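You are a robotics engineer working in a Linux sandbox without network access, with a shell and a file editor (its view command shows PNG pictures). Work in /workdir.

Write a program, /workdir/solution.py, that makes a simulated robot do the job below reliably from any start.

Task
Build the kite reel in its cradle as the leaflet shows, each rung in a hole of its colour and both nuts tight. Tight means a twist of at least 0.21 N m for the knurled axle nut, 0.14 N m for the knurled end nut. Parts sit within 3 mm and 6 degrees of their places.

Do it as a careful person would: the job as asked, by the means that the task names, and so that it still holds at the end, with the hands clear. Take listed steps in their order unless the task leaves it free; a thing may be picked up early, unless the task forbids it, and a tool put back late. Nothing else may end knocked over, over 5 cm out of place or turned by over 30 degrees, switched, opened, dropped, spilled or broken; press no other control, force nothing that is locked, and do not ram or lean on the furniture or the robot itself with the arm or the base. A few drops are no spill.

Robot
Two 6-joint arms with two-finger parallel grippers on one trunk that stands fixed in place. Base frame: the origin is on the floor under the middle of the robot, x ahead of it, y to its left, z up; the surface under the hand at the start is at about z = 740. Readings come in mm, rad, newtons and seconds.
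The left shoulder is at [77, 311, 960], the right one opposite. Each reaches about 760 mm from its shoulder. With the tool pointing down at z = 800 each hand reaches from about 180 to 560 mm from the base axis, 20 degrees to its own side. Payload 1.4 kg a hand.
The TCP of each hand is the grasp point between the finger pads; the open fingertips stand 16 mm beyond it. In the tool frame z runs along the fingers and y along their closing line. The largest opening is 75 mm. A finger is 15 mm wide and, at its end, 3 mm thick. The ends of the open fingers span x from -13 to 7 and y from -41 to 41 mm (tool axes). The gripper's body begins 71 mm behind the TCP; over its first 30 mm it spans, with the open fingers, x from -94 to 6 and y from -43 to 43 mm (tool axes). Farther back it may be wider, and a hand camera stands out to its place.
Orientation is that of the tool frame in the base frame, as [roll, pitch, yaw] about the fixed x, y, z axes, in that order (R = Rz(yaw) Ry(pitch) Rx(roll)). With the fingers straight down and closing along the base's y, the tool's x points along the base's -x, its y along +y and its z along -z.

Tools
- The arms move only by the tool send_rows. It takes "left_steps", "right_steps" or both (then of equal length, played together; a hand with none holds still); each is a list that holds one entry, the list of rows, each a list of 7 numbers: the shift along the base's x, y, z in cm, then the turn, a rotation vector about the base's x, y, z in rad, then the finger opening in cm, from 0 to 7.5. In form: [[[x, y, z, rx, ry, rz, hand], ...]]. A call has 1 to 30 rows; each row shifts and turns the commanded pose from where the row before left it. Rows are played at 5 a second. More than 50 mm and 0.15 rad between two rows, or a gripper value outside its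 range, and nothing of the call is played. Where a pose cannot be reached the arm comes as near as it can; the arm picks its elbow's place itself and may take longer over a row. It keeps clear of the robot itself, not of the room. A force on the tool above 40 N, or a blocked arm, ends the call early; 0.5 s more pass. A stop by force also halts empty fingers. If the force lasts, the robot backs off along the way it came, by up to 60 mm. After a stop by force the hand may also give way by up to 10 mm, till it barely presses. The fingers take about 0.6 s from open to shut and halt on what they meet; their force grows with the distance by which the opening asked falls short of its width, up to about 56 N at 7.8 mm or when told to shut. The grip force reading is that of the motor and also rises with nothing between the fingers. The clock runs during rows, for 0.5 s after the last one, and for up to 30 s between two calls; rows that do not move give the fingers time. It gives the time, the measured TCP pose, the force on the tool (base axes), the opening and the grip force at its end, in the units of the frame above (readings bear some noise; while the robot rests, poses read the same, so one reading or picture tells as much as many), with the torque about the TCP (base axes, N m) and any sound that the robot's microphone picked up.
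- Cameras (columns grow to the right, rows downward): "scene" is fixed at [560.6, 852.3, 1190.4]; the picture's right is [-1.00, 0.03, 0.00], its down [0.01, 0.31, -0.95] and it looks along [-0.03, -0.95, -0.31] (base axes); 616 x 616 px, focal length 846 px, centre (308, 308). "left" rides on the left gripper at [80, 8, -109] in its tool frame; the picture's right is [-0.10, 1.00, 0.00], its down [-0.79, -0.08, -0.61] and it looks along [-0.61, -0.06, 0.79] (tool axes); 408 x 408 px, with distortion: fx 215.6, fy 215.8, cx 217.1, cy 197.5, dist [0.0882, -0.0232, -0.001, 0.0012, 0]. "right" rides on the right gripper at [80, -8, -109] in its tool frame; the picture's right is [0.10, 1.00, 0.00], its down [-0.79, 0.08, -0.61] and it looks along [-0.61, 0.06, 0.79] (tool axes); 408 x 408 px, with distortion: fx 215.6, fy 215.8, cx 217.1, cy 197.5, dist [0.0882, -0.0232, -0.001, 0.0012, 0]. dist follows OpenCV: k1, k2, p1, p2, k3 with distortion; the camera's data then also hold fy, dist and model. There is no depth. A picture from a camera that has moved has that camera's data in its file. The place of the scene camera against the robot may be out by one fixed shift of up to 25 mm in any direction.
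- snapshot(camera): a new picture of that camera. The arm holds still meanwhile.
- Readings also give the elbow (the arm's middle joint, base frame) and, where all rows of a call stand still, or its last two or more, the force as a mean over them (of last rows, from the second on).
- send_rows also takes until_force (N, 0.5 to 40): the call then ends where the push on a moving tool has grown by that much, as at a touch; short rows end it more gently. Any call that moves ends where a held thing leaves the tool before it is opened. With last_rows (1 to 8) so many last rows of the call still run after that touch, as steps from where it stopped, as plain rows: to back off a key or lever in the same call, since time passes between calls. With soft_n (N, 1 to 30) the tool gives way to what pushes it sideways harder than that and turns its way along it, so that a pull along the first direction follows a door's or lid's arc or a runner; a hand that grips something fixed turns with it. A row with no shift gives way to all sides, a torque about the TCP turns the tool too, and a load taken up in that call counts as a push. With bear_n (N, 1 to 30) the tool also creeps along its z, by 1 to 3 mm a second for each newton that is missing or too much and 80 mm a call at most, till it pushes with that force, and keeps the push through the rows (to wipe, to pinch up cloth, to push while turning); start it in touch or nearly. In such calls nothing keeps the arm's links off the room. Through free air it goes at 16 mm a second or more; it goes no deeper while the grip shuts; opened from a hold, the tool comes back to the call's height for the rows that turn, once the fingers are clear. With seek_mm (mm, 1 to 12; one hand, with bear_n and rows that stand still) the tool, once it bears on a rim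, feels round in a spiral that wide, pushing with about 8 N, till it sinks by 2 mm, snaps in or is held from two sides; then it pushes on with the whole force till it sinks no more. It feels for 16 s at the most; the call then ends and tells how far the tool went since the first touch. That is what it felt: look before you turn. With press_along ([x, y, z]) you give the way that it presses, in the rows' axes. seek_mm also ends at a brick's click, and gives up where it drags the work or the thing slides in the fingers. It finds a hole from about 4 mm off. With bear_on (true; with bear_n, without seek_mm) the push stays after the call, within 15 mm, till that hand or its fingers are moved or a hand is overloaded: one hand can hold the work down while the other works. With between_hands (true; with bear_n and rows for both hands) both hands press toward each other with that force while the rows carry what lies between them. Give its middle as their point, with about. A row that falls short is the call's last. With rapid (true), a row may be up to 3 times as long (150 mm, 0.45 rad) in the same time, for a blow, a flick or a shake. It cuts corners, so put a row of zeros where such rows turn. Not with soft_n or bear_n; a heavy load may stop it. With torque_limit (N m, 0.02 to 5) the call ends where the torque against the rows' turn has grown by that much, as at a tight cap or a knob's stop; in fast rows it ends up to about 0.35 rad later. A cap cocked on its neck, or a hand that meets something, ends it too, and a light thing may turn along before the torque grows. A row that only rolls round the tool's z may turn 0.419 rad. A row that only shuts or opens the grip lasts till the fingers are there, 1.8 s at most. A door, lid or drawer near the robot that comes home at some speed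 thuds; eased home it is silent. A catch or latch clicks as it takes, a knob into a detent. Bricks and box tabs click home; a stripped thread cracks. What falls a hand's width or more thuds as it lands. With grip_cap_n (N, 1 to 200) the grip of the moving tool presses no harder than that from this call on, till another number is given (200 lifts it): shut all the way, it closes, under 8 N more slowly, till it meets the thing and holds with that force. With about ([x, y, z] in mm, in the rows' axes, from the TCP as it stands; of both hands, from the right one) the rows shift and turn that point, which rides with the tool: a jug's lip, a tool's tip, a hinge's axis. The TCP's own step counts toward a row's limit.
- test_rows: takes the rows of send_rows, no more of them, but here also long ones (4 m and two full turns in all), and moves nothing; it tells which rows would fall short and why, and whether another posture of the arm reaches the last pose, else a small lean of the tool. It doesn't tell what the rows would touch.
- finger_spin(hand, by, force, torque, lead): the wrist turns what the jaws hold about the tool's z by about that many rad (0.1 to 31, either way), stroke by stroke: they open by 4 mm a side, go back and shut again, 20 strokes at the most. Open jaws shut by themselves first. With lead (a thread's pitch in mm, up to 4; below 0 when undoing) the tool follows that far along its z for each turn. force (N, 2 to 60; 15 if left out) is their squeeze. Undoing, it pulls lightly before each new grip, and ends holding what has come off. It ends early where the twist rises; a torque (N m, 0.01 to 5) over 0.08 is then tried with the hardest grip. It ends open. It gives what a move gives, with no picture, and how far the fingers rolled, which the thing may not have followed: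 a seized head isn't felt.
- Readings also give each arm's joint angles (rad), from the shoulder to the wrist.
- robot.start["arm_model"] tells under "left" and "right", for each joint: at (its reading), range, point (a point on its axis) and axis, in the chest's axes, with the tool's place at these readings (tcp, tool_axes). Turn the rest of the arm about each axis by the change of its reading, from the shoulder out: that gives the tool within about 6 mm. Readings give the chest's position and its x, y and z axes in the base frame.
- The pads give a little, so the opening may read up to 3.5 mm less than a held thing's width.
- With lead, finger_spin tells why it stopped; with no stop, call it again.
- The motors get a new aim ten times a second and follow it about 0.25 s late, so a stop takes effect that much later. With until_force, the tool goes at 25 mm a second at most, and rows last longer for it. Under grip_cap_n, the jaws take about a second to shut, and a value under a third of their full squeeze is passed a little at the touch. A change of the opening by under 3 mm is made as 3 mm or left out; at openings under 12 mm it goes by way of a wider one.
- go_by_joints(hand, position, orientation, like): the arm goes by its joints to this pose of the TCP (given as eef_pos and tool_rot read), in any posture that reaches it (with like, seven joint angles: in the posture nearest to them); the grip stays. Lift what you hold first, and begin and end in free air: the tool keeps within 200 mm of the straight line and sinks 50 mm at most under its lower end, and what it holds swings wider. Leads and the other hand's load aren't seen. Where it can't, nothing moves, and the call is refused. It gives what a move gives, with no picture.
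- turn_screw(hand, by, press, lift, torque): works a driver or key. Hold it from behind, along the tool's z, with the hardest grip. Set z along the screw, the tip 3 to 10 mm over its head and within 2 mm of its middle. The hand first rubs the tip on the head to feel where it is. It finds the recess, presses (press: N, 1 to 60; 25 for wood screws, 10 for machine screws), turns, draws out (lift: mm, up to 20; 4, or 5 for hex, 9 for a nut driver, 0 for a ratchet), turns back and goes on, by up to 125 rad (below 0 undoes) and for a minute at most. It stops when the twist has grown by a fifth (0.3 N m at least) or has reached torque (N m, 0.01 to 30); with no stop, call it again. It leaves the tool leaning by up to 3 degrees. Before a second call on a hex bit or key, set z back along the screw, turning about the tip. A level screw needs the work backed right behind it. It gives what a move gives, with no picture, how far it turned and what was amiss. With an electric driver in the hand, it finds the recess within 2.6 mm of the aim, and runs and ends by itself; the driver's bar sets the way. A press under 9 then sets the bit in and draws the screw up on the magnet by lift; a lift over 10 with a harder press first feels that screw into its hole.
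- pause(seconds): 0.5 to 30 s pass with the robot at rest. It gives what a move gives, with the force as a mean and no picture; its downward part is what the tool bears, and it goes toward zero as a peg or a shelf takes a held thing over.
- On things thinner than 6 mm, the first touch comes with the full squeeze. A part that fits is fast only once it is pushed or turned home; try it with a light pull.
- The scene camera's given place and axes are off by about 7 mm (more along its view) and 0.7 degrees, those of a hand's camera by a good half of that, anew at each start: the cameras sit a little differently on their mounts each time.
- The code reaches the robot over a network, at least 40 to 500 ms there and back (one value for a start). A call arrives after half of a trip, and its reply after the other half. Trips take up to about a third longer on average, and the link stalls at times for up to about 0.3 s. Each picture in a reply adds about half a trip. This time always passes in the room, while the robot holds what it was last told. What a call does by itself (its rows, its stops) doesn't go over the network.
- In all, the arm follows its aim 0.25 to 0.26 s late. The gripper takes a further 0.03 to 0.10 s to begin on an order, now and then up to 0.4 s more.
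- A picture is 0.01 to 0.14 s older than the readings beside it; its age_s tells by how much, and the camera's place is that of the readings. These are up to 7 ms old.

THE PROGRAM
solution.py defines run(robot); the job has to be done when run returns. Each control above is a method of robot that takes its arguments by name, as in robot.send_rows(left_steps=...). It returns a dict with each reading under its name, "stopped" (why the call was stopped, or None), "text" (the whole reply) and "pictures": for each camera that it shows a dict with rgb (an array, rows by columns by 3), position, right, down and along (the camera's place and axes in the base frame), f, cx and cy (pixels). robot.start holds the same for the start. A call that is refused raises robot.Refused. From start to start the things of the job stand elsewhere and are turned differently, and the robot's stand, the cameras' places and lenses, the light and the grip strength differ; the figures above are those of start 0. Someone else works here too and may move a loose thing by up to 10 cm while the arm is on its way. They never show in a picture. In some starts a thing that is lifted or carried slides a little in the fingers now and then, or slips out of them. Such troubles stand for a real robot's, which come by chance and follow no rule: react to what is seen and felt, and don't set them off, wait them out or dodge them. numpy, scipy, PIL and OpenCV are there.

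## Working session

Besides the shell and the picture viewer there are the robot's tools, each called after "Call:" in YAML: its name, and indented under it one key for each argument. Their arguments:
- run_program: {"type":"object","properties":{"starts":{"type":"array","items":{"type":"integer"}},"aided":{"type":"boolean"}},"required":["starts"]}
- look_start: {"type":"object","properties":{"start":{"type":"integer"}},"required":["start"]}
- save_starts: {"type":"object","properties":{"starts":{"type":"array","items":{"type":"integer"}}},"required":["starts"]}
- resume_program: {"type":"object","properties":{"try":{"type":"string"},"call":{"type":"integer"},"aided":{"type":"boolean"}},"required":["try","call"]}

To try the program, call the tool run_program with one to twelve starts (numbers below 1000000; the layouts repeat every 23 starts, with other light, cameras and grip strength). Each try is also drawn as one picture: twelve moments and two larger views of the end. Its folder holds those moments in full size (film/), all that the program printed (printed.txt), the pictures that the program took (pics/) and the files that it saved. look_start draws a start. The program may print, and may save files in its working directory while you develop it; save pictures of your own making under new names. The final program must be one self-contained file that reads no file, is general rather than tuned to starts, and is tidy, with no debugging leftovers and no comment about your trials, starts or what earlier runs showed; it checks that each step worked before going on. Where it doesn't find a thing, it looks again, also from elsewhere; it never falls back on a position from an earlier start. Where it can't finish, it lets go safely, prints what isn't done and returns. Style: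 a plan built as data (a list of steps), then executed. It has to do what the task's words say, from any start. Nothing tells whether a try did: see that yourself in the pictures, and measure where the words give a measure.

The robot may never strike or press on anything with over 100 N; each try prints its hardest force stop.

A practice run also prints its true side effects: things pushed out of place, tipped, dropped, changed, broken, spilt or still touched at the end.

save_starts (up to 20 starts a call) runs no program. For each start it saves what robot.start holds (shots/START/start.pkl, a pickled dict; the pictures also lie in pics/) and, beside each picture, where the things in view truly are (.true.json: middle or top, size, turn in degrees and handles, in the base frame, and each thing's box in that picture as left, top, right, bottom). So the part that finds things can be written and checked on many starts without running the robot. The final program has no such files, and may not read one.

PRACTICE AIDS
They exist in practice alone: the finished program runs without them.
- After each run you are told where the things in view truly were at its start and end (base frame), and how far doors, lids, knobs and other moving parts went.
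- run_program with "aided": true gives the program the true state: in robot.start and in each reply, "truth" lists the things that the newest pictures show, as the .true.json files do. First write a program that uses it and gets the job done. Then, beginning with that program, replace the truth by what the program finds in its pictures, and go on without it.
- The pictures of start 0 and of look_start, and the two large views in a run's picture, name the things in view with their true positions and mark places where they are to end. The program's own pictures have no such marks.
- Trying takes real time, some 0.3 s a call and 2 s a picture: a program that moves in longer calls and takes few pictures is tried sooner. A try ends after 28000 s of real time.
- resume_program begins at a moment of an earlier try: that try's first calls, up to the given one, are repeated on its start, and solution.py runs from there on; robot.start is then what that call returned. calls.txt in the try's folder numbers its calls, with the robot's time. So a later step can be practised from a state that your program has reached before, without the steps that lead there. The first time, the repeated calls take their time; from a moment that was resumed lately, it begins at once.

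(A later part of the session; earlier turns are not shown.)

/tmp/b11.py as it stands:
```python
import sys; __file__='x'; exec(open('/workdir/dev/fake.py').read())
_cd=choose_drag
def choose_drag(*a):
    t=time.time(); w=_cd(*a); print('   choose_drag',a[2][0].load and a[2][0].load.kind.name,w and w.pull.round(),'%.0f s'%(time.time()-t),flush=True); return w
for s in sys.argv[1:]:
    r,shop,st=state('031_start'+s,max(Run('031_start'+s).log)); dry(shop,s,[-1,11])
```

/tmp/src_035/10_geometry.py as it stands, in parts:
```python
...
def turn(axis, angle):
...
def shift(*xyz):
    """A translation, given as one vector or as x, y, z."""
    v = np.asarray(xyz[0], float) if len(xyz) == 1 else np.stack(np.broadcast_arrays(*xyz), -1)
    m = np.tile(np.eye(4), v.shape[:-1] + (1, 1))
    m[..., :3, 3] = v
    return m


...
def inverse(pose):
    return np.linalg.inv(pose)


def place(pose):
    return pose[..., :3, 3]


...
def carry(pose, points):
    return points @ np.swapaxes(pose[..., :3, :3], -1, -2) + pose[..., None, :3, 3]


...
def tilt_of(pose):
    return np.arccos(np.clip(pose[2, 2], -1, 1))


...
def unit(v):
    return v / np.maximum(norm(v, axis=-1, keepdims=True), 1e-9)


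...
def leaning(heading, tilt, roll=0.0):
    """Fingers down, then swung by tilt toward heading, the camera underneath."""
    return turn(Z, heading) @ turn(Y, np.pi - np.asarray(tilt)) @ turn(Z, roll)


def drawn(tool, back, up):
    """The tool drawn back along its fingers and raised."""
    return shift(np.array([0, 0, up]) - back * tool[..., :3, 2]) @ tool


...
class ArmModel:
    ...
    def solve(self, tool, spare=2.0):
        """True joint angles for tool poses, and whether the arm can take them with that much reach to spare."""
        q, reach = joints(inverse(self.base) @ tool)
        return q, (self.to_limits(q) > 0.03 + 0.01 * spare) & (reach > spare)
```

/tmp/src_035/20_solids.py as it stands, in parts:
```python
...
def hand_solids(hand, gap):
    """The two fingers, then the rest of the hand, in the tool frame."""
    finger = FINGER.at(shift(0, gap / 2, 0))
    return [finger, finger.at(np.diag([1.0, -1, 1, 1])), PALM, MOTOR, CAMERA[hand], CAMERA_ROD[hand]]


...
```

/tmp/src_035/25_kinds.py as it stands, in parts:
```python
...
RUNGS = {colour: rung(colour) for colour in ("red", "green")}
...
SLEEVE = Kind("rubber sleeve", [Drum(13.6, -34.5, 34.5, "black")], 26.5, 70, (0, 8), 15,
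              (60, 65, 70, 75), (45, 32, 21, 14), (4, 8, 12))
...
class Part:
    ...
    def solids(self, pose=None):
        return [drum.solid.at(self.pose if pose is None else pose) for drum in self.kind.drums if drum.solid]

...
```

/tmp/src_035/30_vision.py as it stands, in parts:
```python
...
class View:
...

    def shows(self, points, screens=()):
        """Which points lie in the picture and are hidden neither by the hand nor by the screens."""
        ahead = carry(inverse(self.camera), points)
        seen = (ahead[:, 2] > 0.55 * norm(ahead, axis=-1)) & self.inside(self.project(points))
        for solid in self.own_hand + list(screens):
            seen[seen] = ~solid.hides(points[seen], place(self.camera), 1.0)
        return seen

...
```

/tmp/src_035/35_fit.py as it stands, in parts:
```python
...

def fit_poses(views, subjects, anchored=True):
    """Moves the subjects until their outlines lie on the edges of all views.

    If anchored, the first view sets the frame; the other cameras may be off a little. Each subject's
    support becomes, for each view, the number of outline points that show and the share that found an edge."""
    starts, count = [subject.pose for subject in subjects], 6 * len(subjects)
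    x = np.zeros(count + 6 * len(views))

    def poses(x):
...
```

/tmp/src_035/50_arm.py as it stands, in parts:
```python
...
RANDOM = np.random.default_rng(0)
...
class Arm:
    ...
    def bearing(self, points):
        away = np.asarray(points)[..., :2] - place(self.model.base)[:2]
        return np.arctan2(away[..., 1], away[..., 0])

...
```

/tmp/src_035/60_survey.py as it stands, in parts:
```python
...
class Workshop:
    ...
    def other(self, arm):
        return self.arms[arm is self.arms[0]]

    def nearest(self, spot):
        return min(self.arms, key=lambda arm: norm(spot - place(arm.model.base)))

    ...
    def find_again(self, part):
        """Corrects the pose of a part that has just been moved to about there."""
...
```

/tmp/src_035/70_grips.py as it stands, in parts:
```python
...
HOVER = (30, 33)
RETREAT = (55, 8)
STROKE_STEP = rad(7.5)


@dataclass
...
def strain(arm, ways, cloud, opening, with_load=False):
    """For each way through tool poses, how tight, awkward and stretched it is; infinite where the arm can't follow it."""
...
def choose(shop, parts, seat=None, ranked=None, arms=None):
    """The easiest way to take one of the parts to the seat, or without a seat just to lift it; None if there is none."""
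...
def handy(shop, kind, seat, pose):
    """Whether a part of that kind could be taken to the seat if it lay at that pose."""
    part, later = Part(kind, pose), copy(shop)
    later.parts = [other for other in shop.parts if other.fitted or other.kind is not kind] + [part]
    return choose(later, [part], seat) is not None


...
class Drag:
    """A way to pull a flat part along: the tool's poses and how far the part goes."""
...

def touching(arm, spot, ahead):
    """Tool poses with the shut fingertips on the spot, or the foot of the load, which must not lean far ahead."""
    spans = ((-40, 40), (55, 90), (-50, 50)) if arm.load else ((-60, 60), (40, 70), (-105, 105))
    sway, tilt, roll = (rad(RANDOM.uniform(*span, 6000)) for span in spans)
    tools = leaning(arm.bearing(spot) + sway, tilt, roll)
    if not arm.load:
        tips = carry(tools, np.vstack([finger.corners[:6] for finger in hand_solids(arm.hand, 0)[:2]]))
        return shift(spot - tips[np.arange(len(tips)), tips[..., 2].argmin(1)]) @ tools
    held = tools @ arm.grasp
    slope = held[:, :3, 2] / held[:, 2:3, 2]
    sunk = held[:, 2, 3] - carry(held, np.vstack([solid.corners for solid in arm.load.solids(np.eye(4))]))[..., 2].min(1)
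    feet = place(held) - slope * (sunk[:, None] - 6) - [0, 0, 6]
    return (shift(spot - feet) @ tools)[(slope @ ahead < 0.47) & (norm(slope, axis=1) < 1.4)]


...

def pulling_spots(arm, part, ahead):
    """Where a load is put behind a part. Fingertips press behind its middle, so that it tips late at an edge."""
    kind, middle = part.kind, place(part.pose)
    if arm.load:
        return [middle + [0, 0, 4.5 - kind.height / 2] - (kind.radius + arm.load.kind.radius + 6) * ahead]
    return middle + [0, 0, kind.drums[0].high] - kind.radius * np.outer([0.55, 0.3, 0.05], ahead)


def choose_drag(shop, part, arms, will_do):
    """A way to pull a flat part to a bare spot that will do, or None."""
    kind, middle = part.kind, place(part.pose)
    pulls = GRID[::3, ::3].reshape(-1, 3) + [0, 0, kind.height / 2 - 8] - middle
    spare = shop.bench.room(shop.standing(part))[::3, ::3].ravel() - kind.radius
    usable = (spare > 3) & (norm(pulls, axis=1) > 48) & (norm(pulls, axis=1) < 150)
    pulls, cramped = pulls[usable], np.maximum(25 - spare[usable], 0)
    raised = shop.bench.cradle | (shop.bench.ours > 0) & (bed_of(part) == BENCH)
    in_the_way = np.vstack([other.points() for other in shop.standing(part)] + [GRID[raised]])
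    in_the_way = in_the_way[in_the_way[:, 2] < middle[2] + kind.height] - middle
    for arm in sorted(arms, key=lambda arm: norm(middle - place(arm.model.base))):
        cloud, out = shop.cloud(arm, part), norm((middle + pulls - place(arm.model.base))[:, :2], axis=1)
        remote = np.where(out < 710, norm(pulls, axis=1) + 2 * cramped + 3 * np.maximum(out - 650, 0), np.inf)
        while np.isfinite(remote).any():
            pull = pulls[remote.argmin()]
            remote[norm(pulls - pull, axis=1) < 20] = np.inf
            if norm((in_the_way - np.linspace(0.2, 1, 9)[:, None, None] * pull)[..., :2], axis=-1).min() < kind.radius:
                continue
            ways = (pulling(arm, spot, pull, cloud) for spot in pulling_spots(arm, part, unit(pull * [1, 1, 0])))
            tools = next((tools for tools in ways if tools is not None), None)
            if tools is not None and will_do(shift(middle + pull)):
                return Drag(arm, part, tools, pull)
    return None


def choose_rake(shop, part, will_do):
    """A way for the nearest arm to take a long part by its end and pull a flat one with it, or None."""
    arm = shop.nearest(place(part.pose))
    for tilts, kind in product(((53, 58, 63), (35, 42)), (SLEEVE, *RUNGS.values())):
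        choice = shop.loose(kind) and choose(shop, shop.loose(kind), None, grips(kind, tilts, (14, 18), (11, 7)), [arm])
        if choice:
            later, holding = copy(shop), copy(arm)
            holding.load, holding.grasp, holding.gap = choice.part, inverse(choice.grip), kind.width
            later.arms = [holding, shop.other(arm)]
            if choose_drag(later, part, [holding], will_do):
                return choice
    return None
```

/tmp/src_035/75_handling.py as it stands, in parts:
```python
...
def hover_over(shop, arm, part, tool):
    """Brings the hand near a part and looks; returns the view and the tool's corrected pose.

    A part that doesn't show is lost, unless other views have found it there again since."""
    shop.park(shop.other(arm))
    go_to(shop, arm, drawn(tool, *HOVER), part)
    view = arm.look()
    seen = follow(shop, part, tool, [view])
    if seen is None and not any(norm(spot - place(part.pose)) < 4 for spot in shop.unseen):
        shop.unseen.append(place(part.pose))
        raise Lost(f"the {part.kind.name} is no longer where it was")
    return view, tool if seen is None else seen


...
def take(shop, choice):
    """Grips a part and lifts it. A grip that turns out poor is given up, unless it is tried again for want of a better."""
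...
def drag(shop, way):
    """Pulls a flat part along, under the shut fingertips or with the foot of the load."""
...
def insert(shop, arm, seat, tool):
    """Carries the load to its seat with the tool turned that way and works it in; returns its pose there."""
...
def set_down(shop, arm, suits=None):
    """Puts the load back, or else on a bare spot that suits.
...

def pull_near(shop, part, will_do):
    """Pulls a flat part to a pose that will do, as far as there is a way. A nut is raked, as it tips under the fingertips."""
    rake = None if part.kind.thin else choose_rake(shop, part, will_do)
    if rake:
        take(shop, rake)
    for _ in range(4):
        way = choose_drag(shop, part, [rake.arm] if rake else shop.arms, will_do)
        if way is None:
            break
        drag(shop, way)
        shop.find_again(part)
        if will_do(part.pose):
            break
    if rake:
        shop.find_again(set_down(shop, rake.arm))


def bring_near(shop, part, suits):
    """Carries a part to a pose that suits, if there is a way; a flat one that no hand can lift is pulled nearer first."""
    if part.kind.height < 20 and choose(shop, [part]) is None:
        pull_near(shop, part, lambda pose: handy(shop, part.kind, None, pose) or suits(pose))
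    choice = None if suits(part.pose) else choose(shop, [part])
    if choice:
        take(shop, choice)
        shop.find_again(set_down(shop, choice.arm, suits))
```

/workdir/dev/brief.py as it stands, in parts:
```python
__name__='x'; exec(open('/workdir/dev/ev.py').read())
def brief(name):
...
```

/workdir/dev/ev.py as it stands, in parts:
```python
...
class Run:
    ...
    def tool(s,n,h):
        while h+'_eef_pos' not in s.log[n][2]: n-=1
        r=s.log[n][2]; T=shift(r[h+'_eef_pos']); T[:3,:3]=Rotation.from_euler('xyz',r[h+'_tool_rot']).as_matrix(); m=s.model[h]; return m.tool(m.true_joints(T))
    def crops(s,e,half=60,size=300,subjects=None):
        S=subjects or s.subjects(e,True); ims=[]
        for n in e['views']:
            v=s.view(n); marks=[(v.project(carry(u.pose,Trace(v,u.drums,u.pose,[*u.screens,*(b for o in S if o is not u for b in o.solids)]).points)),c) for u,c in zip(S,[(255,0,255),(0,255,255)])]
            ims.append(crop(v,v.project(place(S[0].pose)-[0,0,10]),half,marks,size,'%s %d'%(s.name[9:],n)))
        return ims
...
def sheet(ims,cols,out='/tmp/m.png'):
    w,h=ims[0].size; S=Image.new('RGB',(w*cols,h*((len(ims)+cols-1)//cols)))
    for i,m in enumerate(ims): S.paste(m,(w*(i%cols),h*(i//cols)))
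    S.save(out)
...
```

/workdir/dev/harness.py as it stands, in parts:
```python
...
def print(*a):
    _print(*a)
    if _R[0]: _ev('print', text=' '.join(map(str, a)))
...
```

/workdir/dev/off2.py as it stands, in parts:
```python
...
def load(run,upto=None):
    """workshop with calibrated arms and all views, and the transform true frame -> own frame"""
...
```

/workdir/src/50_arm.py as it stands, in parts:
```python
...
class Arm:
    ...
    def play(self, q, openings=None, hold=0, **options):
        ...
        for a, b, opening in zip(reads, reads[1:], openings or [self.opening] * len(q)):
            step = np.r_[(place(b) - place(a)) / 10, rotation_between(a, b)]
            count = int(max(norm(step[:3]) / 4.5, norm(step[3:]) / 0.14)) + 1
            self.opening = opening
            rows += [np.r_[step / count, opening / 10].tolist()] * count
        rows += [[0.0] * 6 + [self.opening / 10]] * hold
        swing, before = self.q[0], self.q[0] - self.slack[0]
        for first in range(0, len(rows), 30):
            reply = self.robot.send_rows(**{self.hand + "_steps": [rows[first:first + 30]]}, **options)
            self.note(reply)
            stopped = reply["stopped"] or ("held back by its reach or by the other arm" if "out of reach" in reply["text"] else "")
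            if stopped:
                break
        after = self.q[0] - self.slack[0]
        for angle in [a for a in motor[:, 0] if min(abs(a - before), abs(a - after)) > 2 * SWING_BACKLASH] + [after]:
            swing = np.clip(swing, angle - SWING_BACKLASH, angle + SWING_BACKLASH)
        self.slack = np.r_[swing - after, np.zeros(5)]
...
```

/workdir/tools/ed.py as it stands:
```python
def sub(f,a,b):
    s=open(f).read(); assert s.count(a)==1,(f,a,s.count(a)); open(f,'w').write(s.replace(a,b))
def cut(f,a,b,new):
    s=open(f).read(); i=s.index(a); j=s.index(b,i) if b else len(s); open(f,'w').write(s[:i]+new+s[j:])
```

```bash
cd /workdir && python - <<'E'
import sys; sys.path.insert(0,'tools')
from ed import *
f='src/70_grips.py'
cut(f,'def touching(','def pulling_spots(','''def touching(arm, spot, ahead, flat):
    """Tool poses with the shut fingertips on the spot, or the foot of the load, which must not lean far ahead.

    A load that may lie flat reaches farther."""
    spans = ((-40, 40), (55, 90), (-90, 90) if flat else (-50, 50)) if arm.load else ((-60, 60), (40, 70), (-105, 105))
    sway, tilt, roll = (rad(RANDOM.uniform(*span, 15000 if flat else 6000)) for span in spans)
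    tools = leaning(arm.bearing(spot) + sway, tilt, roll)
    if not arm.load:
        tips = carry(tools, np.vstack([finger.corners[:6] for finger in hand_solids(arm.hand, 0)[:2]]))
        return shift(spot - tips[np.arange(len(tips)), tips[..., 2].argmin(1)]) @ tools
    held = tools @ arm.grasp
    slope = held[:, :3, 2] / held[:, 2:3, 2]
    sunk = held[:, 2, 3] - carry(held, np.vstack([solid.corners for solid in arm.load.solids(np.eye(4))]))[..., 2].min(1)
    feet = place(held) - slope * (sunk[:, None] - 6) - [0, 0, 6]
    return (shift(spot - feet) @ tools)[(slope @ ahead < 0.47) & (norm(slope, axis=1) < (2.3 if flat else 1.4))]


def pulling(arm, spot, pull, cloud, flat):
    """The easiest tool poses that take the tip from the spot along the pull, or None. The hand may rear up on the way."""
    def cost_of(ways):
        lean = 1 - np.abs((ways[:, 1] @ arm.grasp)[:, 2, 2]) if arm.load else 0
        return strain(arm, ways, cloud, 0, with_load=bool(arm.load)) + 40 * lean

    tools = touching(arm, spot, unit(pull * [1, 1, 0]), flat)
    tools = tools[arm.model.solve(shift(pull) @ tools)[1]] if flat else tools
    cost = cost_of(np.stack([tools, drawn(tools, 0, 20 if arm.load else 8), drawn(tools, *HOVER)], -3))
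    tools = tools[np.argsort(cost)[:min(40, np.isfinite(cost).sum())]]
    share, facing = np.linspace(0, 1, 8), turn(Z, arm.bearing(spot))
    swings = facing @ turn(Y, np.outer(rad([0, 10, 20]), share)) @ inverse(facing)
    moves = shift(spot + np.outer(share, pull * [1, 1, 0])) @ swings @ shift(-spot)
    ways = (moves[:, None] @ tools[:, None]).reshape(-1, len(share), 4, 4)
    cost = cost_of(np.concatenate([drawn(ways[:, -1:], 0, pull[2]), ways, drawn(ways[:, -1:], 0, 25)], 1))
    return shift(0, 0, share * pull[2]) @ ways[cost.argmin()] if np.isfinite(cost).any() else None


''')
sub(f,'''    """A way to pull a flat part to a bare spot that will do, or None."""
''','''    """A way to pull a flat part to a bare spot that will do, or None. With a rake, the far arm only nudges it that way."""
''')
sub(f,'''        cloud, out = shop.cloud(arm, part), norm((middle + pulls - place(arm.model.base))[:, :2], axis=1)
''','''        taker = shop.nearest(middle) if arm.load else arm
        cloud, out = shop.cloud(arm, part), norm((middle + pulls - place(taker.model.base))[:, :2], axis=1)
''')
sub(f,'''            ways = (pulling(arm, spot, pull, cloud) for spot in pulling_spots(arm, part, unit(pull * [1, 1, 0])))
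''','''            way = pull if arm is taker else NUDGE * unit(pull)
            ways = (pulling(arm, spot, way, cloud, arm is not taker) for spot in pulling_spots(arm, part, unit(pull * [1, 1, 0])))
''')
sub(f,'''                return Drag(arm, part, tools, pull)
''','''                return Drag(arm, part, tools, way)
''')
sub(f,'''    """A way for the nearest arm to take a long part by its end and pull a flat one with it, or None."""
    arm = shop.nearest(place(part.pose))
    for tilts, kind in product(((53, 58, 63), (35, 42)), (SLEEVE, *RUNGS.values())):
''','''    """A way for an arm, the nearer if it can, to take a long part by its end and pull a flat one with it, or None."""
    near = shop.nearest(place(part.pose))
    for arm, tilts, kind in product((near, shop.other(near)), ((53, 58, 63), (35, 42)), (SLEEVE, *RUNGS.values())):
''')
sub(f,'''STROKE_STEP = rad(7.5)
''','''STROKE_STEP = rad(7.5)
NUDGE = 50.0
''')
f='src/75_handling.py'
cut(f,'def pull_near(','def bring_near(','''def pull_near(shop, part, will_do):
    """Pulls a flat part toward a pose that will do; false if there is no way. A nut is raked, as it tips under the fingertips."""
    rake, before = None if part.kind.thin else choose_rake(shop, part, will_do), place(part.pose)
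    if rake:
        take(shop, rake)
    for _ in range(4):
        way = choose_drag(shop, part, [rake.arm] if rake else shop.arms, will_do)
        if way is None:
            break
        drag(shop, way)
        shop.find_again(part)
        if will_do(part.pose):
            break
    if rake:
        shop.find_again(set_down(shop, rake.arm))
    return norm(place(part.pose) - before) > 10


''')
sub(f,'''    if part.kind.height < 20 and choose(shop, [part]) is None:
        pull_near(shop, part, lambda pose: handy(shop, part.kind, None, pose) or suits(pose))
''','''    def will_do(pose):
        return handy(shop, part.kind, None, pose) or suits(pose)

    for _ in range(3):
        if part.kind.height >= 20 or choose(shop, [part]) or suits(part.pose) or not pull_near(shop, part, will_do):
            break
''')
E
(timeout 500 python /tmp/b11.py 155 > /tmp/d3_0.txt 2>&1 & timeout 500 python /tmp/b11.py 247 > /tmp/d3_1.txt 2>&1; wait); cat /tmp/d3_0.txt /tmp/d3_1.txt
```

```text
   choose_drag rubber sleeve None 16 s
   choose_drag red rung None 18 s
   choose_drag green rung None 25 s
   choose_drag rubber sleeve None 14 s
   choose_drag red rung None 13 s
   choose_drag green rung None 11 s
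   choose_drag rubber sleeve None 33 s
   choose_drag red rung None 18 s
   choose_drag green rung None 19 s
   choose_drag rubber sleeve [-15. -48.   0.] 32 s
   choose_drag rubber sleeve [-14. -48.   0.] 42 s
   drag axle nut left [-14. -48.   0.] [-25.  44.  48.] ('rubber sleeve', array([34., 34.]), array([-0.5,  1.4,  0.5, -0.3,  0. ,  0.2]))
   choose_drag rubber sleeve None 22 s
   relay rubber sleeve left [636.  20. 775.] [636.  20. 775.]
   choose_drag rubber sleeve [-37. -93.   0.] 8 s
   choose_drag rubber sleeve [-37. -93.   0.] 9 s
   drag axle nut right [-37. -93.   0.] [-2. 25. 54.] ('rubber sleeve', array([15.,  5.]), array([ 0.2,  1.4,  0.4, -0.1, -0.4, -0.2]))
   relay rubber sleeve right [636.  20. 775.] [636.  20. 775.]
   choose_drag None None 10 s
155 -1:38 11:24 total 159 s 62 calls 12 pics cpu 309
   choose_drag rubber sleeve None 13 s
   choose_drag red rung None 16 s
   choose_drag green rung None 23 s
   choose_drag rubber sleeve None 11 s
   choose_drag red rung None 10 s
   choose_drag green rung None 10 s
   choose_drag rubber sleeve None 35 s
   choose_drag red rung None 19 s
   choose_drag green rung None 19 s
   choose_drag rubber sleeve [-15. -48.   0.] 33 s
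   choose_drag rubber sleeve [-15. -48.   0.] 27 s
   drag axle nut left [-15. -48.   0.] [-25.  44.  48.] ('rubber sleeve', array([33., 33.]), array([-0.5,  1.4,  0.4, -0.3,  0. ,  0.2]))
   choose_drag rubber sleeve None 27 s
   relay rubber sleeve left [637.  21. 775.] [637.  21. 775.]
   choose_drag rubber sleeve [-39. -96.   0.] 10 s
   choose_drag rubber sleeve [-39. -96.   0.] 10 s
   drag axle nut right [-39. -96.   0.] [-8. 25. 53.] ('rubber sleeve', array([20., 10.]), array([ 0.2,  1.3,  0.6, -0.2, -0.4, -0.3]))
   relay rubber sleeve right [637.  21. 775.] [637.  21. 775.]
   choose_drag None None 20 s
247 -1:38 11:24 total 160 s 62 calls 12 pics cpu 304
```

```bash
cd /workdir && python dev/ev.py 034_start172 -1 -1 | cut -c1-1500
```

```text
 STOCK@68[]
-1@68 gather the far parts: R0.59(-1.0,-0.1,0.8) R0.55(-0.5,-0.1,0.6) |r gap26.4| R0.23(-0.7,2.3,2.7) !!drag@80:Lost('the axle nut is no longer where it was') !!bring_near@80:Lost('the axle nut is no longer where it was') v0.5 SET_DOWN@85 STOCK@113[] R0.62(-0.0,0.5,0.6) R0.67(-1.1,1.1,-0.1) |r gap25.9| R0.41(-2.1,-1.2,-0.9) DRAG@128 v0.2 SET_DOWN@142
```

```bash
cd /workdir && sed 's/\[-1,11\]/None/' /tmp/b11.py > /tmp/d4.py && (timeout 560 python /tmp/d4.py 201 > /tmp/d4_0.txt 2>&1 &) ; cat > /tmp/d5.py <<'E'
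src=open('/workdir/dev/ev.py').read(); exec(src[:src.index('def show')])
r=Run('034_start172')
E=[e for e in r.ev if e['what']=='fit' and 78<=e['n']<=128 and e['subjects'][0]['name']=='axle nut']
ims=[]
for e in E: ims+=r.crops(e,half=50,size=400); print(e['n'],e['subjects'][0]['score'],e['subjects'][0]['support'])
sheet(ims,len(ims))
E
python /tmp/d5.py; sed -n 75,102p src/30_vision.py; sed -n '/^def agreement/,/^$/p' src/35_fit.py
```

```text
80 0.22635010163213298 [[40.   0.3]]
124 0.41482413146466396 [[30.   0.5]]
        flat = cv2.undistortPoints(((pixels - self.middle) / self.focal)[:, None], np.eye(3), self.lens)[:, 0]
        rays = np.c_[flat, np.ones(len(flat))] @ self.camera[:3, :3].T
        return place(self.camera) + rays * (z - self.camera[2, 3]) / np.minimum(rays[:, 2:], -1e-3)

    def inside(self, pixels, border=3):
        return ((pixels > border) & (pixels < np.array(self.colour.shape[1::-1]) - 1 - border)).all(-1)

    def shows(self, points, screens=()):
        """Which points lie in the picture and are hidden neither by the hand nor by the screens."""
        ahead = carry(inverse(self.camera), points)
        seen = (ahead[:, 2] > 0.55 * norm(ahead, axis=-1)) & self.inside(self.project(points))
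        for solid in self.own_hand + list(screens):
            seen[seen] = ~solid.hides(points[seen], place(self.camera), 1.0)
        return seen

    def paint(self, name):
        """How much each pixel looks like that paint, from 0 to 1."""
        if name not in self.paints:
            red, green, blue = np.moveaxis(np.log(self.colour / self.model.wood.astype(np.float32) + 0.06), -1, 0)
            self.paints[name] = np.prod([np.clip(1 - np.maximum(low - value, value - high) / soft, 0, 1) for value, (low, high, soft)
                                         in zip((green, red - green, blue - green), PAINTS[name])], axis=0)
        return self.paints[name]

    def edge_strength(self, pixels, outward, paint):
        """The contrast across each pixel, and how much it looks like the border of that paint."""
        contrast = norm(lookup(self.colour, pixels + 0.7 * outward) - lookup(self.colour, pixels - 0.7 * outward), axis=-1)
        within, without = (lookup(self.paint(paint), pixels + s * outward) for s in (-1.7, 1.7))
        return contrast, contrast / (contrast + 8) * np.maximum(within - 0.6 * without, BORROWED.get(paint, 0))
```

View /tmp/m.png

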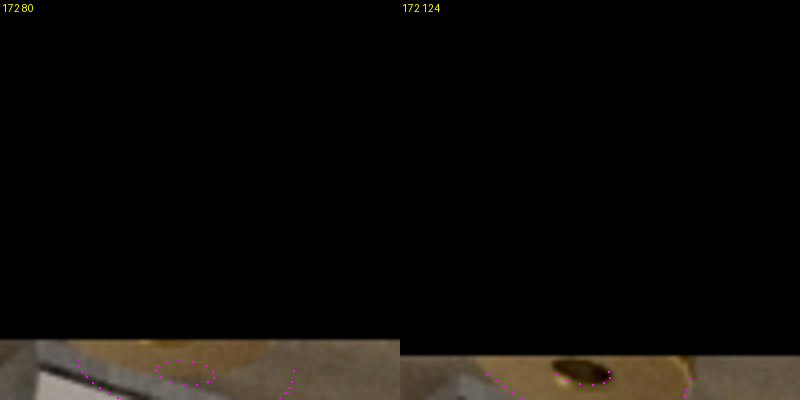

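```bash
cd /workdir && python - <<'E'
import sys; sys.path.insert(0,'tools')
from ed import *
f='src/75_handling.py'
sub(f,'''    A part that doesn't show is lost, unless other views have found it there again since."""''','''    A part that doesn't show to an empty hand is lost, unless other views have found it there again since."""''')
sub(f,'''    if seen is None and not any(norm(''','''    if seen is None and not arm.load and not any(norm(''')
E
echo '{"until":0,"once":1}' > dev/cfg.json && sh tools/build.sh harness && python -c "import runpy; runpy.run_path('solution.py'); print('ok')"; sleep 200; cat /tmp/d4_0.txt
```

```text
2369 solution.py
ok
   choose_drag rubber sleeve None 7 s
   choose_drag red rung None 10 s
   choose_drag green rung None 8 s
   choose_drag rubber sleeve None 5 s
   choose_drag red rung None 4 s
   choose_drag green rung None 5 s
   choose_drag rubber sleeve None 18 s
   choose_drag red rung None 10 s
   choose_drag green rung None 10 s
   choose_drag rubber sleeve [-14. -48.   0.] 15 s
   choose_drag rubber sleeve [-14. -48.   0.] 23 s
   drag axle nut left [-14. -48.   0.] [-22.  49.  48.] ('rubber sleeve', array([32., 32.]), array([-0.4,  1.4,  0.4, -0.3,  0.1,  0.1]))
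   choose_drag rubber sleeve None 10 s
   relay rubber sleeve left [637.  22. 775.] [637.  22. 775.]
   choose_drag rubber sleeve [-13. -47.   0.] 4 s
   choose_drag rubber sleeve [-13. -47.   0.] 4 s
   drag axle nut right [-13. -47.   0.] [-7. 22. 53.] ('rubber sleeve', array([18., 18.]), array([ 0.2,  1.3,  0.6, -0.2, -0.4, -0.2]))
   relay rubber sleeve right [637.  22. 775.] [637.  22. 775.]
   choose_drag None None 9 s
   choose_drag None [-123.   23.  -15.] 16 s
```

Call:
run_program:
  starts: [155,178,201]
  aided: true

```text
start 155: the program ran to its end; ended at 289 s after 99 calls; force stops 0; side effects: none; picture: runs/035_start155/film.png
truly, at the start (base frame, mm): red rung middle [503.0, 191.0, 782.0], turned -101.0 degrees; green rung middle [495.0, 150.0, 782.0], turned -101.0 degrees; red rung middle [480.0, 67.0, 782.0], turned -101.0 degrees; green rung middle [535.0, 100.0, 782.0], turned -101.0 degrees; red rung middle [543.0, 141.0, 782.0], turned -101.0 degrees; green rung middle [488.0, 109.0, 782.0], turned -101.0 degrees; red rung middle [527.0, 59.0, 782.0], turned -101.0 degrees; green rung middle [550.0, 182.0, 782.0], turned -101.0 degrees; top cheek middle [704.0, -313.0, 752.0], turned 164.0 degrees; hub tube middle [625.0, 91.0, 765.0], turned -101.0 degrees; steel washer middle [509.0, -265.0, 757.0], turned -100.0 degrees; finger guard middle [751.0, 50.0, 757.0], turned -65.0 degrees; rubber sleeve middle [622.0, 26.0, 775.0], turned -11.0 degrees; nylon washer middle [492.0, -364.0, 757.0], turned -100.0 degrees; knurled axle nut middle [764.0, -73.0, 747.0], turned -103.0 degrees; knurled end nut middle [466.0, -179.0, 749.0], turned -16.0 degrees
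truly, at the end (base frame, mm): red rung middle [503.0, 191.0, 782.0], turned -101.0 degrees; green rung middle [495.0, 150.0, 782.0], turned -101.0 degrees; red rung middle [480.0, 67.0, 782.0], turned -101.0 degrees; green rung middle [535.0, 100.0, 782.0], turned -101.0 degrees; red rung middle [543.0, 141.0, 782.0], turned -101.0 degrees; green rung middle [488.0, 109.0, 782.0], turned -101.0 degrees; red rung middle [527.0, 59.0, 782.0], turned -101.0 degrees; green rung middle [550.0, 182.0, 782.0], turned -101.0 degrees; top cheek middle [704.0, -313.0, 752.0], turned 164.0 degrees; hub tube middle [625.0, 91.0, 765.0], turned -101.0 degrees; steel washer middle [509.0, -265.0, 757.0], turned -100.0 degrees; finger guard middle [751.0, 50.0, 757.0], turned -65.0 degrees; rubber sleeve middle [623.0, 25.0, 775.0], turned -10.0 degrees; nylon washer middle [492.0, -364.0, 757.0], turned -100.0 degrees; knurled axle nut middle [765.0, -79.0, 747.0], turned -102.0 degrees; knurled end nut middle [466.0, -179.0, 749.0], turned -16.0 degrees
Stopped: . Not done: fit the hub tube; fit the red rung in hole 6; fit the green rung in hole 7; fit the green rung in hole 5; fit the red rung in hole 0; fit the red rung in hole 4; fit the green rung in hole 1; fit the green rung in hole 3; fit the red rung in hole 2; fit the top cheek; fit the steel washer; fit the axle nut; tighten the axle nut; fit the finger guard; fit the rubber sleeve; fit the nylon washer; fit the end nut; tighten the end nut.
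calls 99 cpu 156 last step 0

start 178: the program ran to its end; ended at 233 s after 89 calls; force stops 0; side effects: none; picture: runs/035_start178/film.png
truly, at the start (base frame, mm): red rung middle [503.0, 191.0, 782.0], turned -101.0 degrees; green rung middle [495.0, 150.0, 782.0], turned -101.0 degrees; red rung middle [480.0, 67.0, 782.0], turned -101.0 degrees; green rung middle [535.0, 100.0, 782.0], turned -101.0 degrees; red rung middle [543.0, 141.0, 782.0], turned -101.0 degrees; green rung middle [488.0, 109.0, 782.0], turned -101.0 degrees; red rung middle [527.0, 59.0, 782.0], turned -101.0 degrees; green rung middle [550.0, 182.0, 782.0], turned -101.0 degrees; top cheek middle [704.0, -313.0, 752.0], turned 164.0 degrees; hub tube middle [625.0, 91.0, 765.0], turned -101.0 degrees; steel washer middle [509.0, -265.0, 757.0], turned -100.0 degrees; finger guard middle [751.0, 50.0, 757.0], turned -65.0 degrees; rubber sleeve middle [622.0, 26.0, 775.0], turned -11.0 degrees; nylon washer middle [492.0, -364.0, 757.0], turned -100.0 degrees; knurled axle nut middle [764.0, -73.0, 747.0], turned -103.0 degrees; knurled end nut middle [466.0, -179.0, 749.0], turned -16.0 degrees
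truly, at the end (base frame, mm): red rung middle [503.0, 191.0, 782.0], turned -101.0 degrees; green rung middle [495.0, 150.0, 782.0], turned -101.0 degrees; red rung middle [480.0, 67.0, 782.0], turned -101.0 degrees; green rung middle [535.0, 100.0, 782.0], turned -101.0 degrees; red rung middle [543.0, 141.0, 782.0], turned -101.0 degrees; green rung middle [488.0, 109.0, 782.0], turned -101.0 degrees; red rung middle [527.0, 59.0, 782.0], turned -101.0 degrees; green rung middle [550.0, 182.0, 782.0], turned -101.0 degrees; top cheek middle [704.0, -313.0, 752.0], turned 164.0 degrees; hub tube middle [625.0, 91.0, 765.0], turned -101.0 degrees; steel washer middle [509.0, -265.0, 757.0], turned -100.0 degrees; finger guard middle [751.0, 50.0, 757.0], turned -65.0 degrees; rubber sleeve middle [623.0, 25.0, 775.0], turned -12.0 degrees; nylon washer middle [492.0, -364.0, 757.0], turned -100.0 degrees; knurled axle nut middle [764.0, -73.0, 747.0], turned -103.0 degrees; knurled end nut middle [466.0, -179.0, 749.0], turned -16.0 degrees
Stopped: . Not done: fit the hub tube; fit the red rung in hole 0; fit the green rung in hole 7; fit the green rung in hole 1; fit the red rung in hole 6; fit the red rung in hole 2; fit the green rung in hole 5; fit the green rung in hole 3; fit the red rung in hole 4; fit the top cheek; fit the steel washer; fit the axle nut; tighten the axle nut; fit the finger guard; fit the rubber sleeve; fit the nylon washer; fit the end nut; tighten the end nut.
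calls 89 cpu 137 last step 0

start 201: the program ran to its end; ended at 532 s after 194 calls; force stops 0; side effects: none; picture: runs/035_start201/film.png
truly, at the start (base frame, mm): red rung middle [503.0, 191.0, 782.0], turned -101.0 degrees; green rung middle [495.0, 150.0, 782.0], turned -101.0 degrees; red rung middle [480.0, 67.0, 782.0], turned -101.0 degrees; green rung middle [535.0, 100.0, 782.0], turned -101.0 degrees; red rung middle [543.0, 141.0, 782.0], turned -101.0 degrees; green rung middle [488.0, 109.0, 782.0], turned -101.0 degrees; red rung middle [527.0, 59.0, 782.0], turned -101.0 degrees; green rung middle [550.0, 182.0, 782.0], turned -101.0 degrees; top cheek middle [704.0, -313.0, 752.0], turned 164.0 degrees; hub tube middle [625.0, 91.0, 765.0], turned -101.0 degrees; steel washer middle [509.0, -265.0, 757.0], turned -100.0 degrees; finger guard middle [751.0, 50.0, 757.0], turned -65.0 degrees; rubber sleeve middle [622.0, 26.0, 775.0], turned -11.0 degrees; nylon washer middle [492.0, -364.0, 757.0], turned -100.0 degrees; knurled axle nut middle [764.0, -73.0, 747.0], turned -103.0 degrees; knurled end nut middle [466.0, -179.0, 749.0], turned -16.0 degrees
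truly, at the end (base frame, mm): red rung middle [503.0, 191.0, 782.0], turned -101.0 degrees; green rung middle [495.0, 150.0, 782.0], turned -101.0 degrees; red rung middle [503.0, 92.0, 764.0], turned -44.0 degrees; green rung middle [535.0, 100.0, 782.0], turned -101.0 degrees; red rung middle [543.0, 141.0, 782.0], turned -101.0 degrees; green rung middle [488.0, 109.0, 782.0], turned -101.0 degrees; red rung middle [527.0, 59.0, 782.0], turned -101.0 degrees; green rung middle [550.0, 182.0, 782.0], turned -101.0 degrees; top cheek middle [704.0, -313.0, 752.0], turned 164.0 degrees; hub tube middle [625.0, 91.0, 765.0], turned -101.0 degrees; steel washer middle [509.0, -265.0, 757.0], turned -100.0 degrees; finger guard middle [751.0, 50.0, 757.0], turned -65.0 degrees; rubber sleeve middle [615.0, 25.0, 754.0], turned -58.0 degrees; nylon washer middle [492.0, -364.0, 757.0], turned -100.0 degrees; knurled axle nut middle [753.0, -139.0, 747.0], turned -92.0 degrees; knurled end nut middle [466.0, -179.0, 749.0], turned -16.0 degrees
TROUBLE gather the far parts the fingers did not close on the red rung
Stopped: . Not done: gather the far parts; fit the hub tube; fit the red rung in hole 6; fit the green rung in hole 7; fit the green rung in hole 5; fit the red rung in hole 0; fit the red rung in hole 4; fit the green rung in hole 1; fit the green rung in hole 3; fit the red rung in hole 2; fit the top cheek; fit the steel washer; fit the axle nut; tighten the axle nut; fit the finger guard; fit the rubber sleeve; fit the nylon washer; fit the end nut; tighten the end nut.
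calls 194 cpu 196 last step -1
```

```bash
cd /workdir; for s in 155 178 201; do python dev/ev.py 035_start$s -1 0 | cut -c1-1800; done; cat > /tmp/d6.py <<'E'
src=open('/workdir/dev/ev.py').read(); exec(src[:src.index('def show')])
for s in (155,178,201):
    r=Run('035_start%d'%s); print(s)
    for e in r.ev:
        if e['what']=='take': print('  take',e['n0'],e['n'],e['hand'],e['name'],'grasp',place(e['grasp']),'tilt %.0f'%np.degrees(tilt_of(inverse(e['grasp'])@turn(X,np.pi))),'gap',e['gap'])
        if e['what']=='found': print('  found',e['n0'],e['n'],place(e['was']),[(n,place(p),round(np.degrees(tilt_of(p)))) for n,p in e['parts']])
        if e['what']=='drag':
            print('  drag',e['n0'],e['n'],e['hand'],e['pull'],'tools',place(e['tools'][0]),place(e['tools'][-1]))
            for n in range(e['n0']+1,e['n']+1):
                if r.log[n][0]=='send_rows' and e['hand']+'_steps' in r.log[n][1]: print('      ',n,len(r.log[n][1][e['hand']+'_steps'][0]),place(r.tool(n,e['hand'])),r.log[n][2][e['hand']+'_force'],'bend %.0f'%np.degrees(r.model[e['hand']].solve(r.tool(n,e['hand']))[0][2]))
E
python /tmp/d6.py
```

```text
 STOCK@65[]
-1@65 gather the far parts: R0.83(-2.5,-0.4,0.4) R0.82(-2.4,0.3,-0.3) |l gap26.3| R0.52(-0.6,2.1,-1.0) DRAG@80 v0.3 SET_DOWN@92
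0@99 hub tube:
 STOCK@67[]
-1@67 gather the far parts: R0.83(-2.4,0.1,0.3) R0.86(-1.9,-0.0,0.0) |l gap26.2| v1.0 SET_DOWN@82
0@89 hub tube:
 STOCK@65[]
-1@65 gather the far parts: R0.86(-1.6,0.7,0.4) R0.89(-1.8,0.2,0.2) |l gap26.4| R0.48(-1.0,1.9,-1.1) DRAG@82 v0.1 SET_DOWN@96 R0.63(-0.7,0.7,1.1) R0.68(-1.2,1.9,0.1) |r gap26.2| R0.65(0.4,0.5,-0.1) DRAG@121 R0.52(0.2,0.6,-0.7) DRAG@134 R0.46(-0.1,0.4,-0.4) DRAG@150 R0.57(-0.7,-0.3,0.3) DRAG@163 v-0.1 SET_DOWN@176 R0.53(-2.3,2.2,2.6) R0.53(-1.4,2.8,1.1) !!take@193:Lost('the fingers did not close on the red rung') !!bring_near@193:Lost('the fingers did not close on the red rung')
155
  take 65 73 left rubber sleeve grasp [16.7  0.  34.3] tilt 42 gap 26.3
  drag 73 80 left [-14.5 -47.9   0. ] tools [746.7 -22.3 806.1] [732.2 -70.2 806.1]
       74 15 [722.   -6.5 849.2] [-1.9, 1.0, 1.0] bend 46
       76 5 [745.9 -22.7 826.6] [-2.8, 1.7, 0.4] bend 26
       77 3 [744.7 -21.3 803. ] [-0.1, -0.1, 0.3] bend 25
       78 2 [746.4 -20.8 805.3] [-1.8, 0.8, -0.2] bend 24
       79 16 [735.1 -69.7 810.4] [3.2, -1.7, -0.5] bend 10
       80 4 [732.4 -69.8 836.5] [0.9, -0.1, -1.7] bend 14
  found 80 87 [785.4 -81.9 747. ] [('axle nut', array([785.4, -81.9, 747. ]), 0)]
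  found 92 99 [637.4  19.8 775. ] [('rubber sleeve', array([637.4,  19.8, 775. ]), 0)]
178
  take 67 76 left rubber sleeve grasp [16.4  0.  34.7] tilt 42 gap 26.2
  found 82 89 [637.5  21.8 775. ] [('rubber sleeve', array([637.5,  21.8, 775. ]), 0)]
201
  take 65 75 left rubber sleeve grasp [17.8  0.  35.4] tilt 42 gap 26.4
  drag 75 82 left [-14.3 -47.9   0. ] tools [742.6 -27.1 807.3] [728.3 -75.  807.3]
       76 15 [716.7 -14.7 849.9] [-1.1, 0.8, 0.0] bend 48
       78 5 [742.8 -26.5 828.1] [-3.3, 2.4, 0.4] bend 29
       79 3 [741.5 -26.3 804.4] [-1.5, 1.0, 0.6] bend 27
       80 2 [743.2 -26.8 807.3] [-2.1, 2.2, 0.8] bend 27
       81 16 [729.9 -73.2 806.3] [-2.3, 2.1, 1.4] bend 14
       82 4 [728.7 -73.5 838.9] [-1.5, 0.9, -0.5] bend 18
  found 82 91 [ 770.9 -115.3  747. ] [('axle nut', array([ 770.9, -115.3,  747. ]), 0)]
  found 96 103 [638.5  22.4 775. ] [('rubber sleeve', array([638.5,  22.4, 775. ]), 0)]
  take 103 112 right rubber sleeve grasp [21.9  0.  30.7] tilt 53 gap 26.2
  drag 112 121 right [-18.9 -68.7   0. ] tools [751.6 -96.3 812.5] [ 732.6 -165.   812.5]
       113 27 [ 728.3 -116.1  860.4] [-0.7, 0.5, 0.5] bend 45
       115 5 [751.9 -93.7 833.8] [3.5, 0.2, 1.0] bend 27
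       116 2 [752.1 -97.3 831.5] [0.6, -0.6, 0.6] bend 27
       117 3 [754.8 -97.2 818.3] [-1.1, -1.9, 3.5] bend 27
       118 2 [754.5 -96.7 817.3] [2.4, -3.5, 3.0] bend 27
       119 2 [754.  -96.3 817. ] [5.4, -4.4, 4.2] bend 28
       120 17 [ 719.1 -157.2  795.1] [1.4, 0.7, -0.8] bend 47
       121 4 [ 717.8 -157.9  828.2] [4.0, -0.5, -1.5] bend 47
  found 121 126 [ 775.5 -142.2  747. ] [('axle nut', array([ 775.5, -142.2,  747. ]), 0)]
  drag 126 134 right [-47.5 -77.8   0. ] tools [ 760.6 -120.3  812.1] [ 725.  -195.1  816.8]
       127 28 [ 732.8 -131.7  854.1] [-2.5, -0.4, 0.5] bend 51
       129 5 [ 757.2 -118.4  832.2] [-3.6, -1.4, 1.2] bend 36
       130 3 [ 757.6 -119.9  812.4] [-0.3, -2.1, 1.4] bend 37
       131 2 [ 757.9 -119.9  809.9] [-4.2, -3.7, 0.9] bend 36
       132 2 [ 758.1 -119.7  810. ] [-2.4, -3.4, -1.4] bend 35
       133 16 [ 719.4 -186.2  815.7] [2.0, 0.7, -1.6] bend 51
       134 4 [ 719.9 -185.7  849.4] [0.7, 0.7, -0.5] bend 49
  found 134 141 [ 774.  -141.5  747. ] [('axle nut', array([ 774. , -141.5,  747. ]), 0)]
  drag 141 150 right [-46.  -78.5   0. ] tools [ 762.7 -126.9  812.3] [ 728.6 -202.3  816.7]
       142 28 [ 735.2 -139.4  853.9] [-1.5, -0.1, 0.2] bend 49
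       144 5 [ 760.3 -127.   835.5] [-7.7, -3.3, 9.0] bend 33
       145 2 [ 762.6 -127.3  835.3] [-11.6, -4.9, 12.8] bend 32
       146 2 [ 760.3 -125.4  824.4] [0.7, -3.9, 0.9] bend 34
       147 3 [ 761.1 -125.8  813.4] [2.3, -3.4, 1.0] bend 33
       148 2 [ 760.7 -125.8  812.6] [-1.5, -4.4, 1.7] bend 33
       149 16 [ 722.4 -194.   812.2] [2.2, 0.4, -1.7] bend 45
       150 4 [ 722.6 -194.3  848.5] [2.6, 0.2, -2.3] bend 44
  found 150 157 [ 770.8 -144.5  747. ] [('axle nut', array([ 770.8, -144.5,  747. ]), 0)]
  drag 157 163 right [-42.8 -75.5   0. ] tools [ 758.7 -125.5  812.7] [ 727.9 -198.   817. ]
       158 28 [ 731.3 -138.4  855.5] [-2.1, -0.3, 0.1] bend 50
       160 5 [ 756.9 -123.7  834.1] [-4.1, -1.2, 0.2] bend 34
       161 3 [ 756.2 -123.3  812.1] [-0.9, -0.8, 0.1] bend 34
       162 16 [ 727.6 -196.2  817.7] [-1.4, 0.0, -0.4] bend 44
       163 4 [ 727.4 -196.   851.4] [-0.4, 0.1, -0.6] bend 42
  found 163 170 [ 771.5 -142.7  747. ] [('axle nut', array([ 771.5, -142.7,  747. ]), 0)]
  found 176 184 [630.1  22.  753.6] [('rubber sleeve', array([630.1,  22. , 753.6]), 90)]
```

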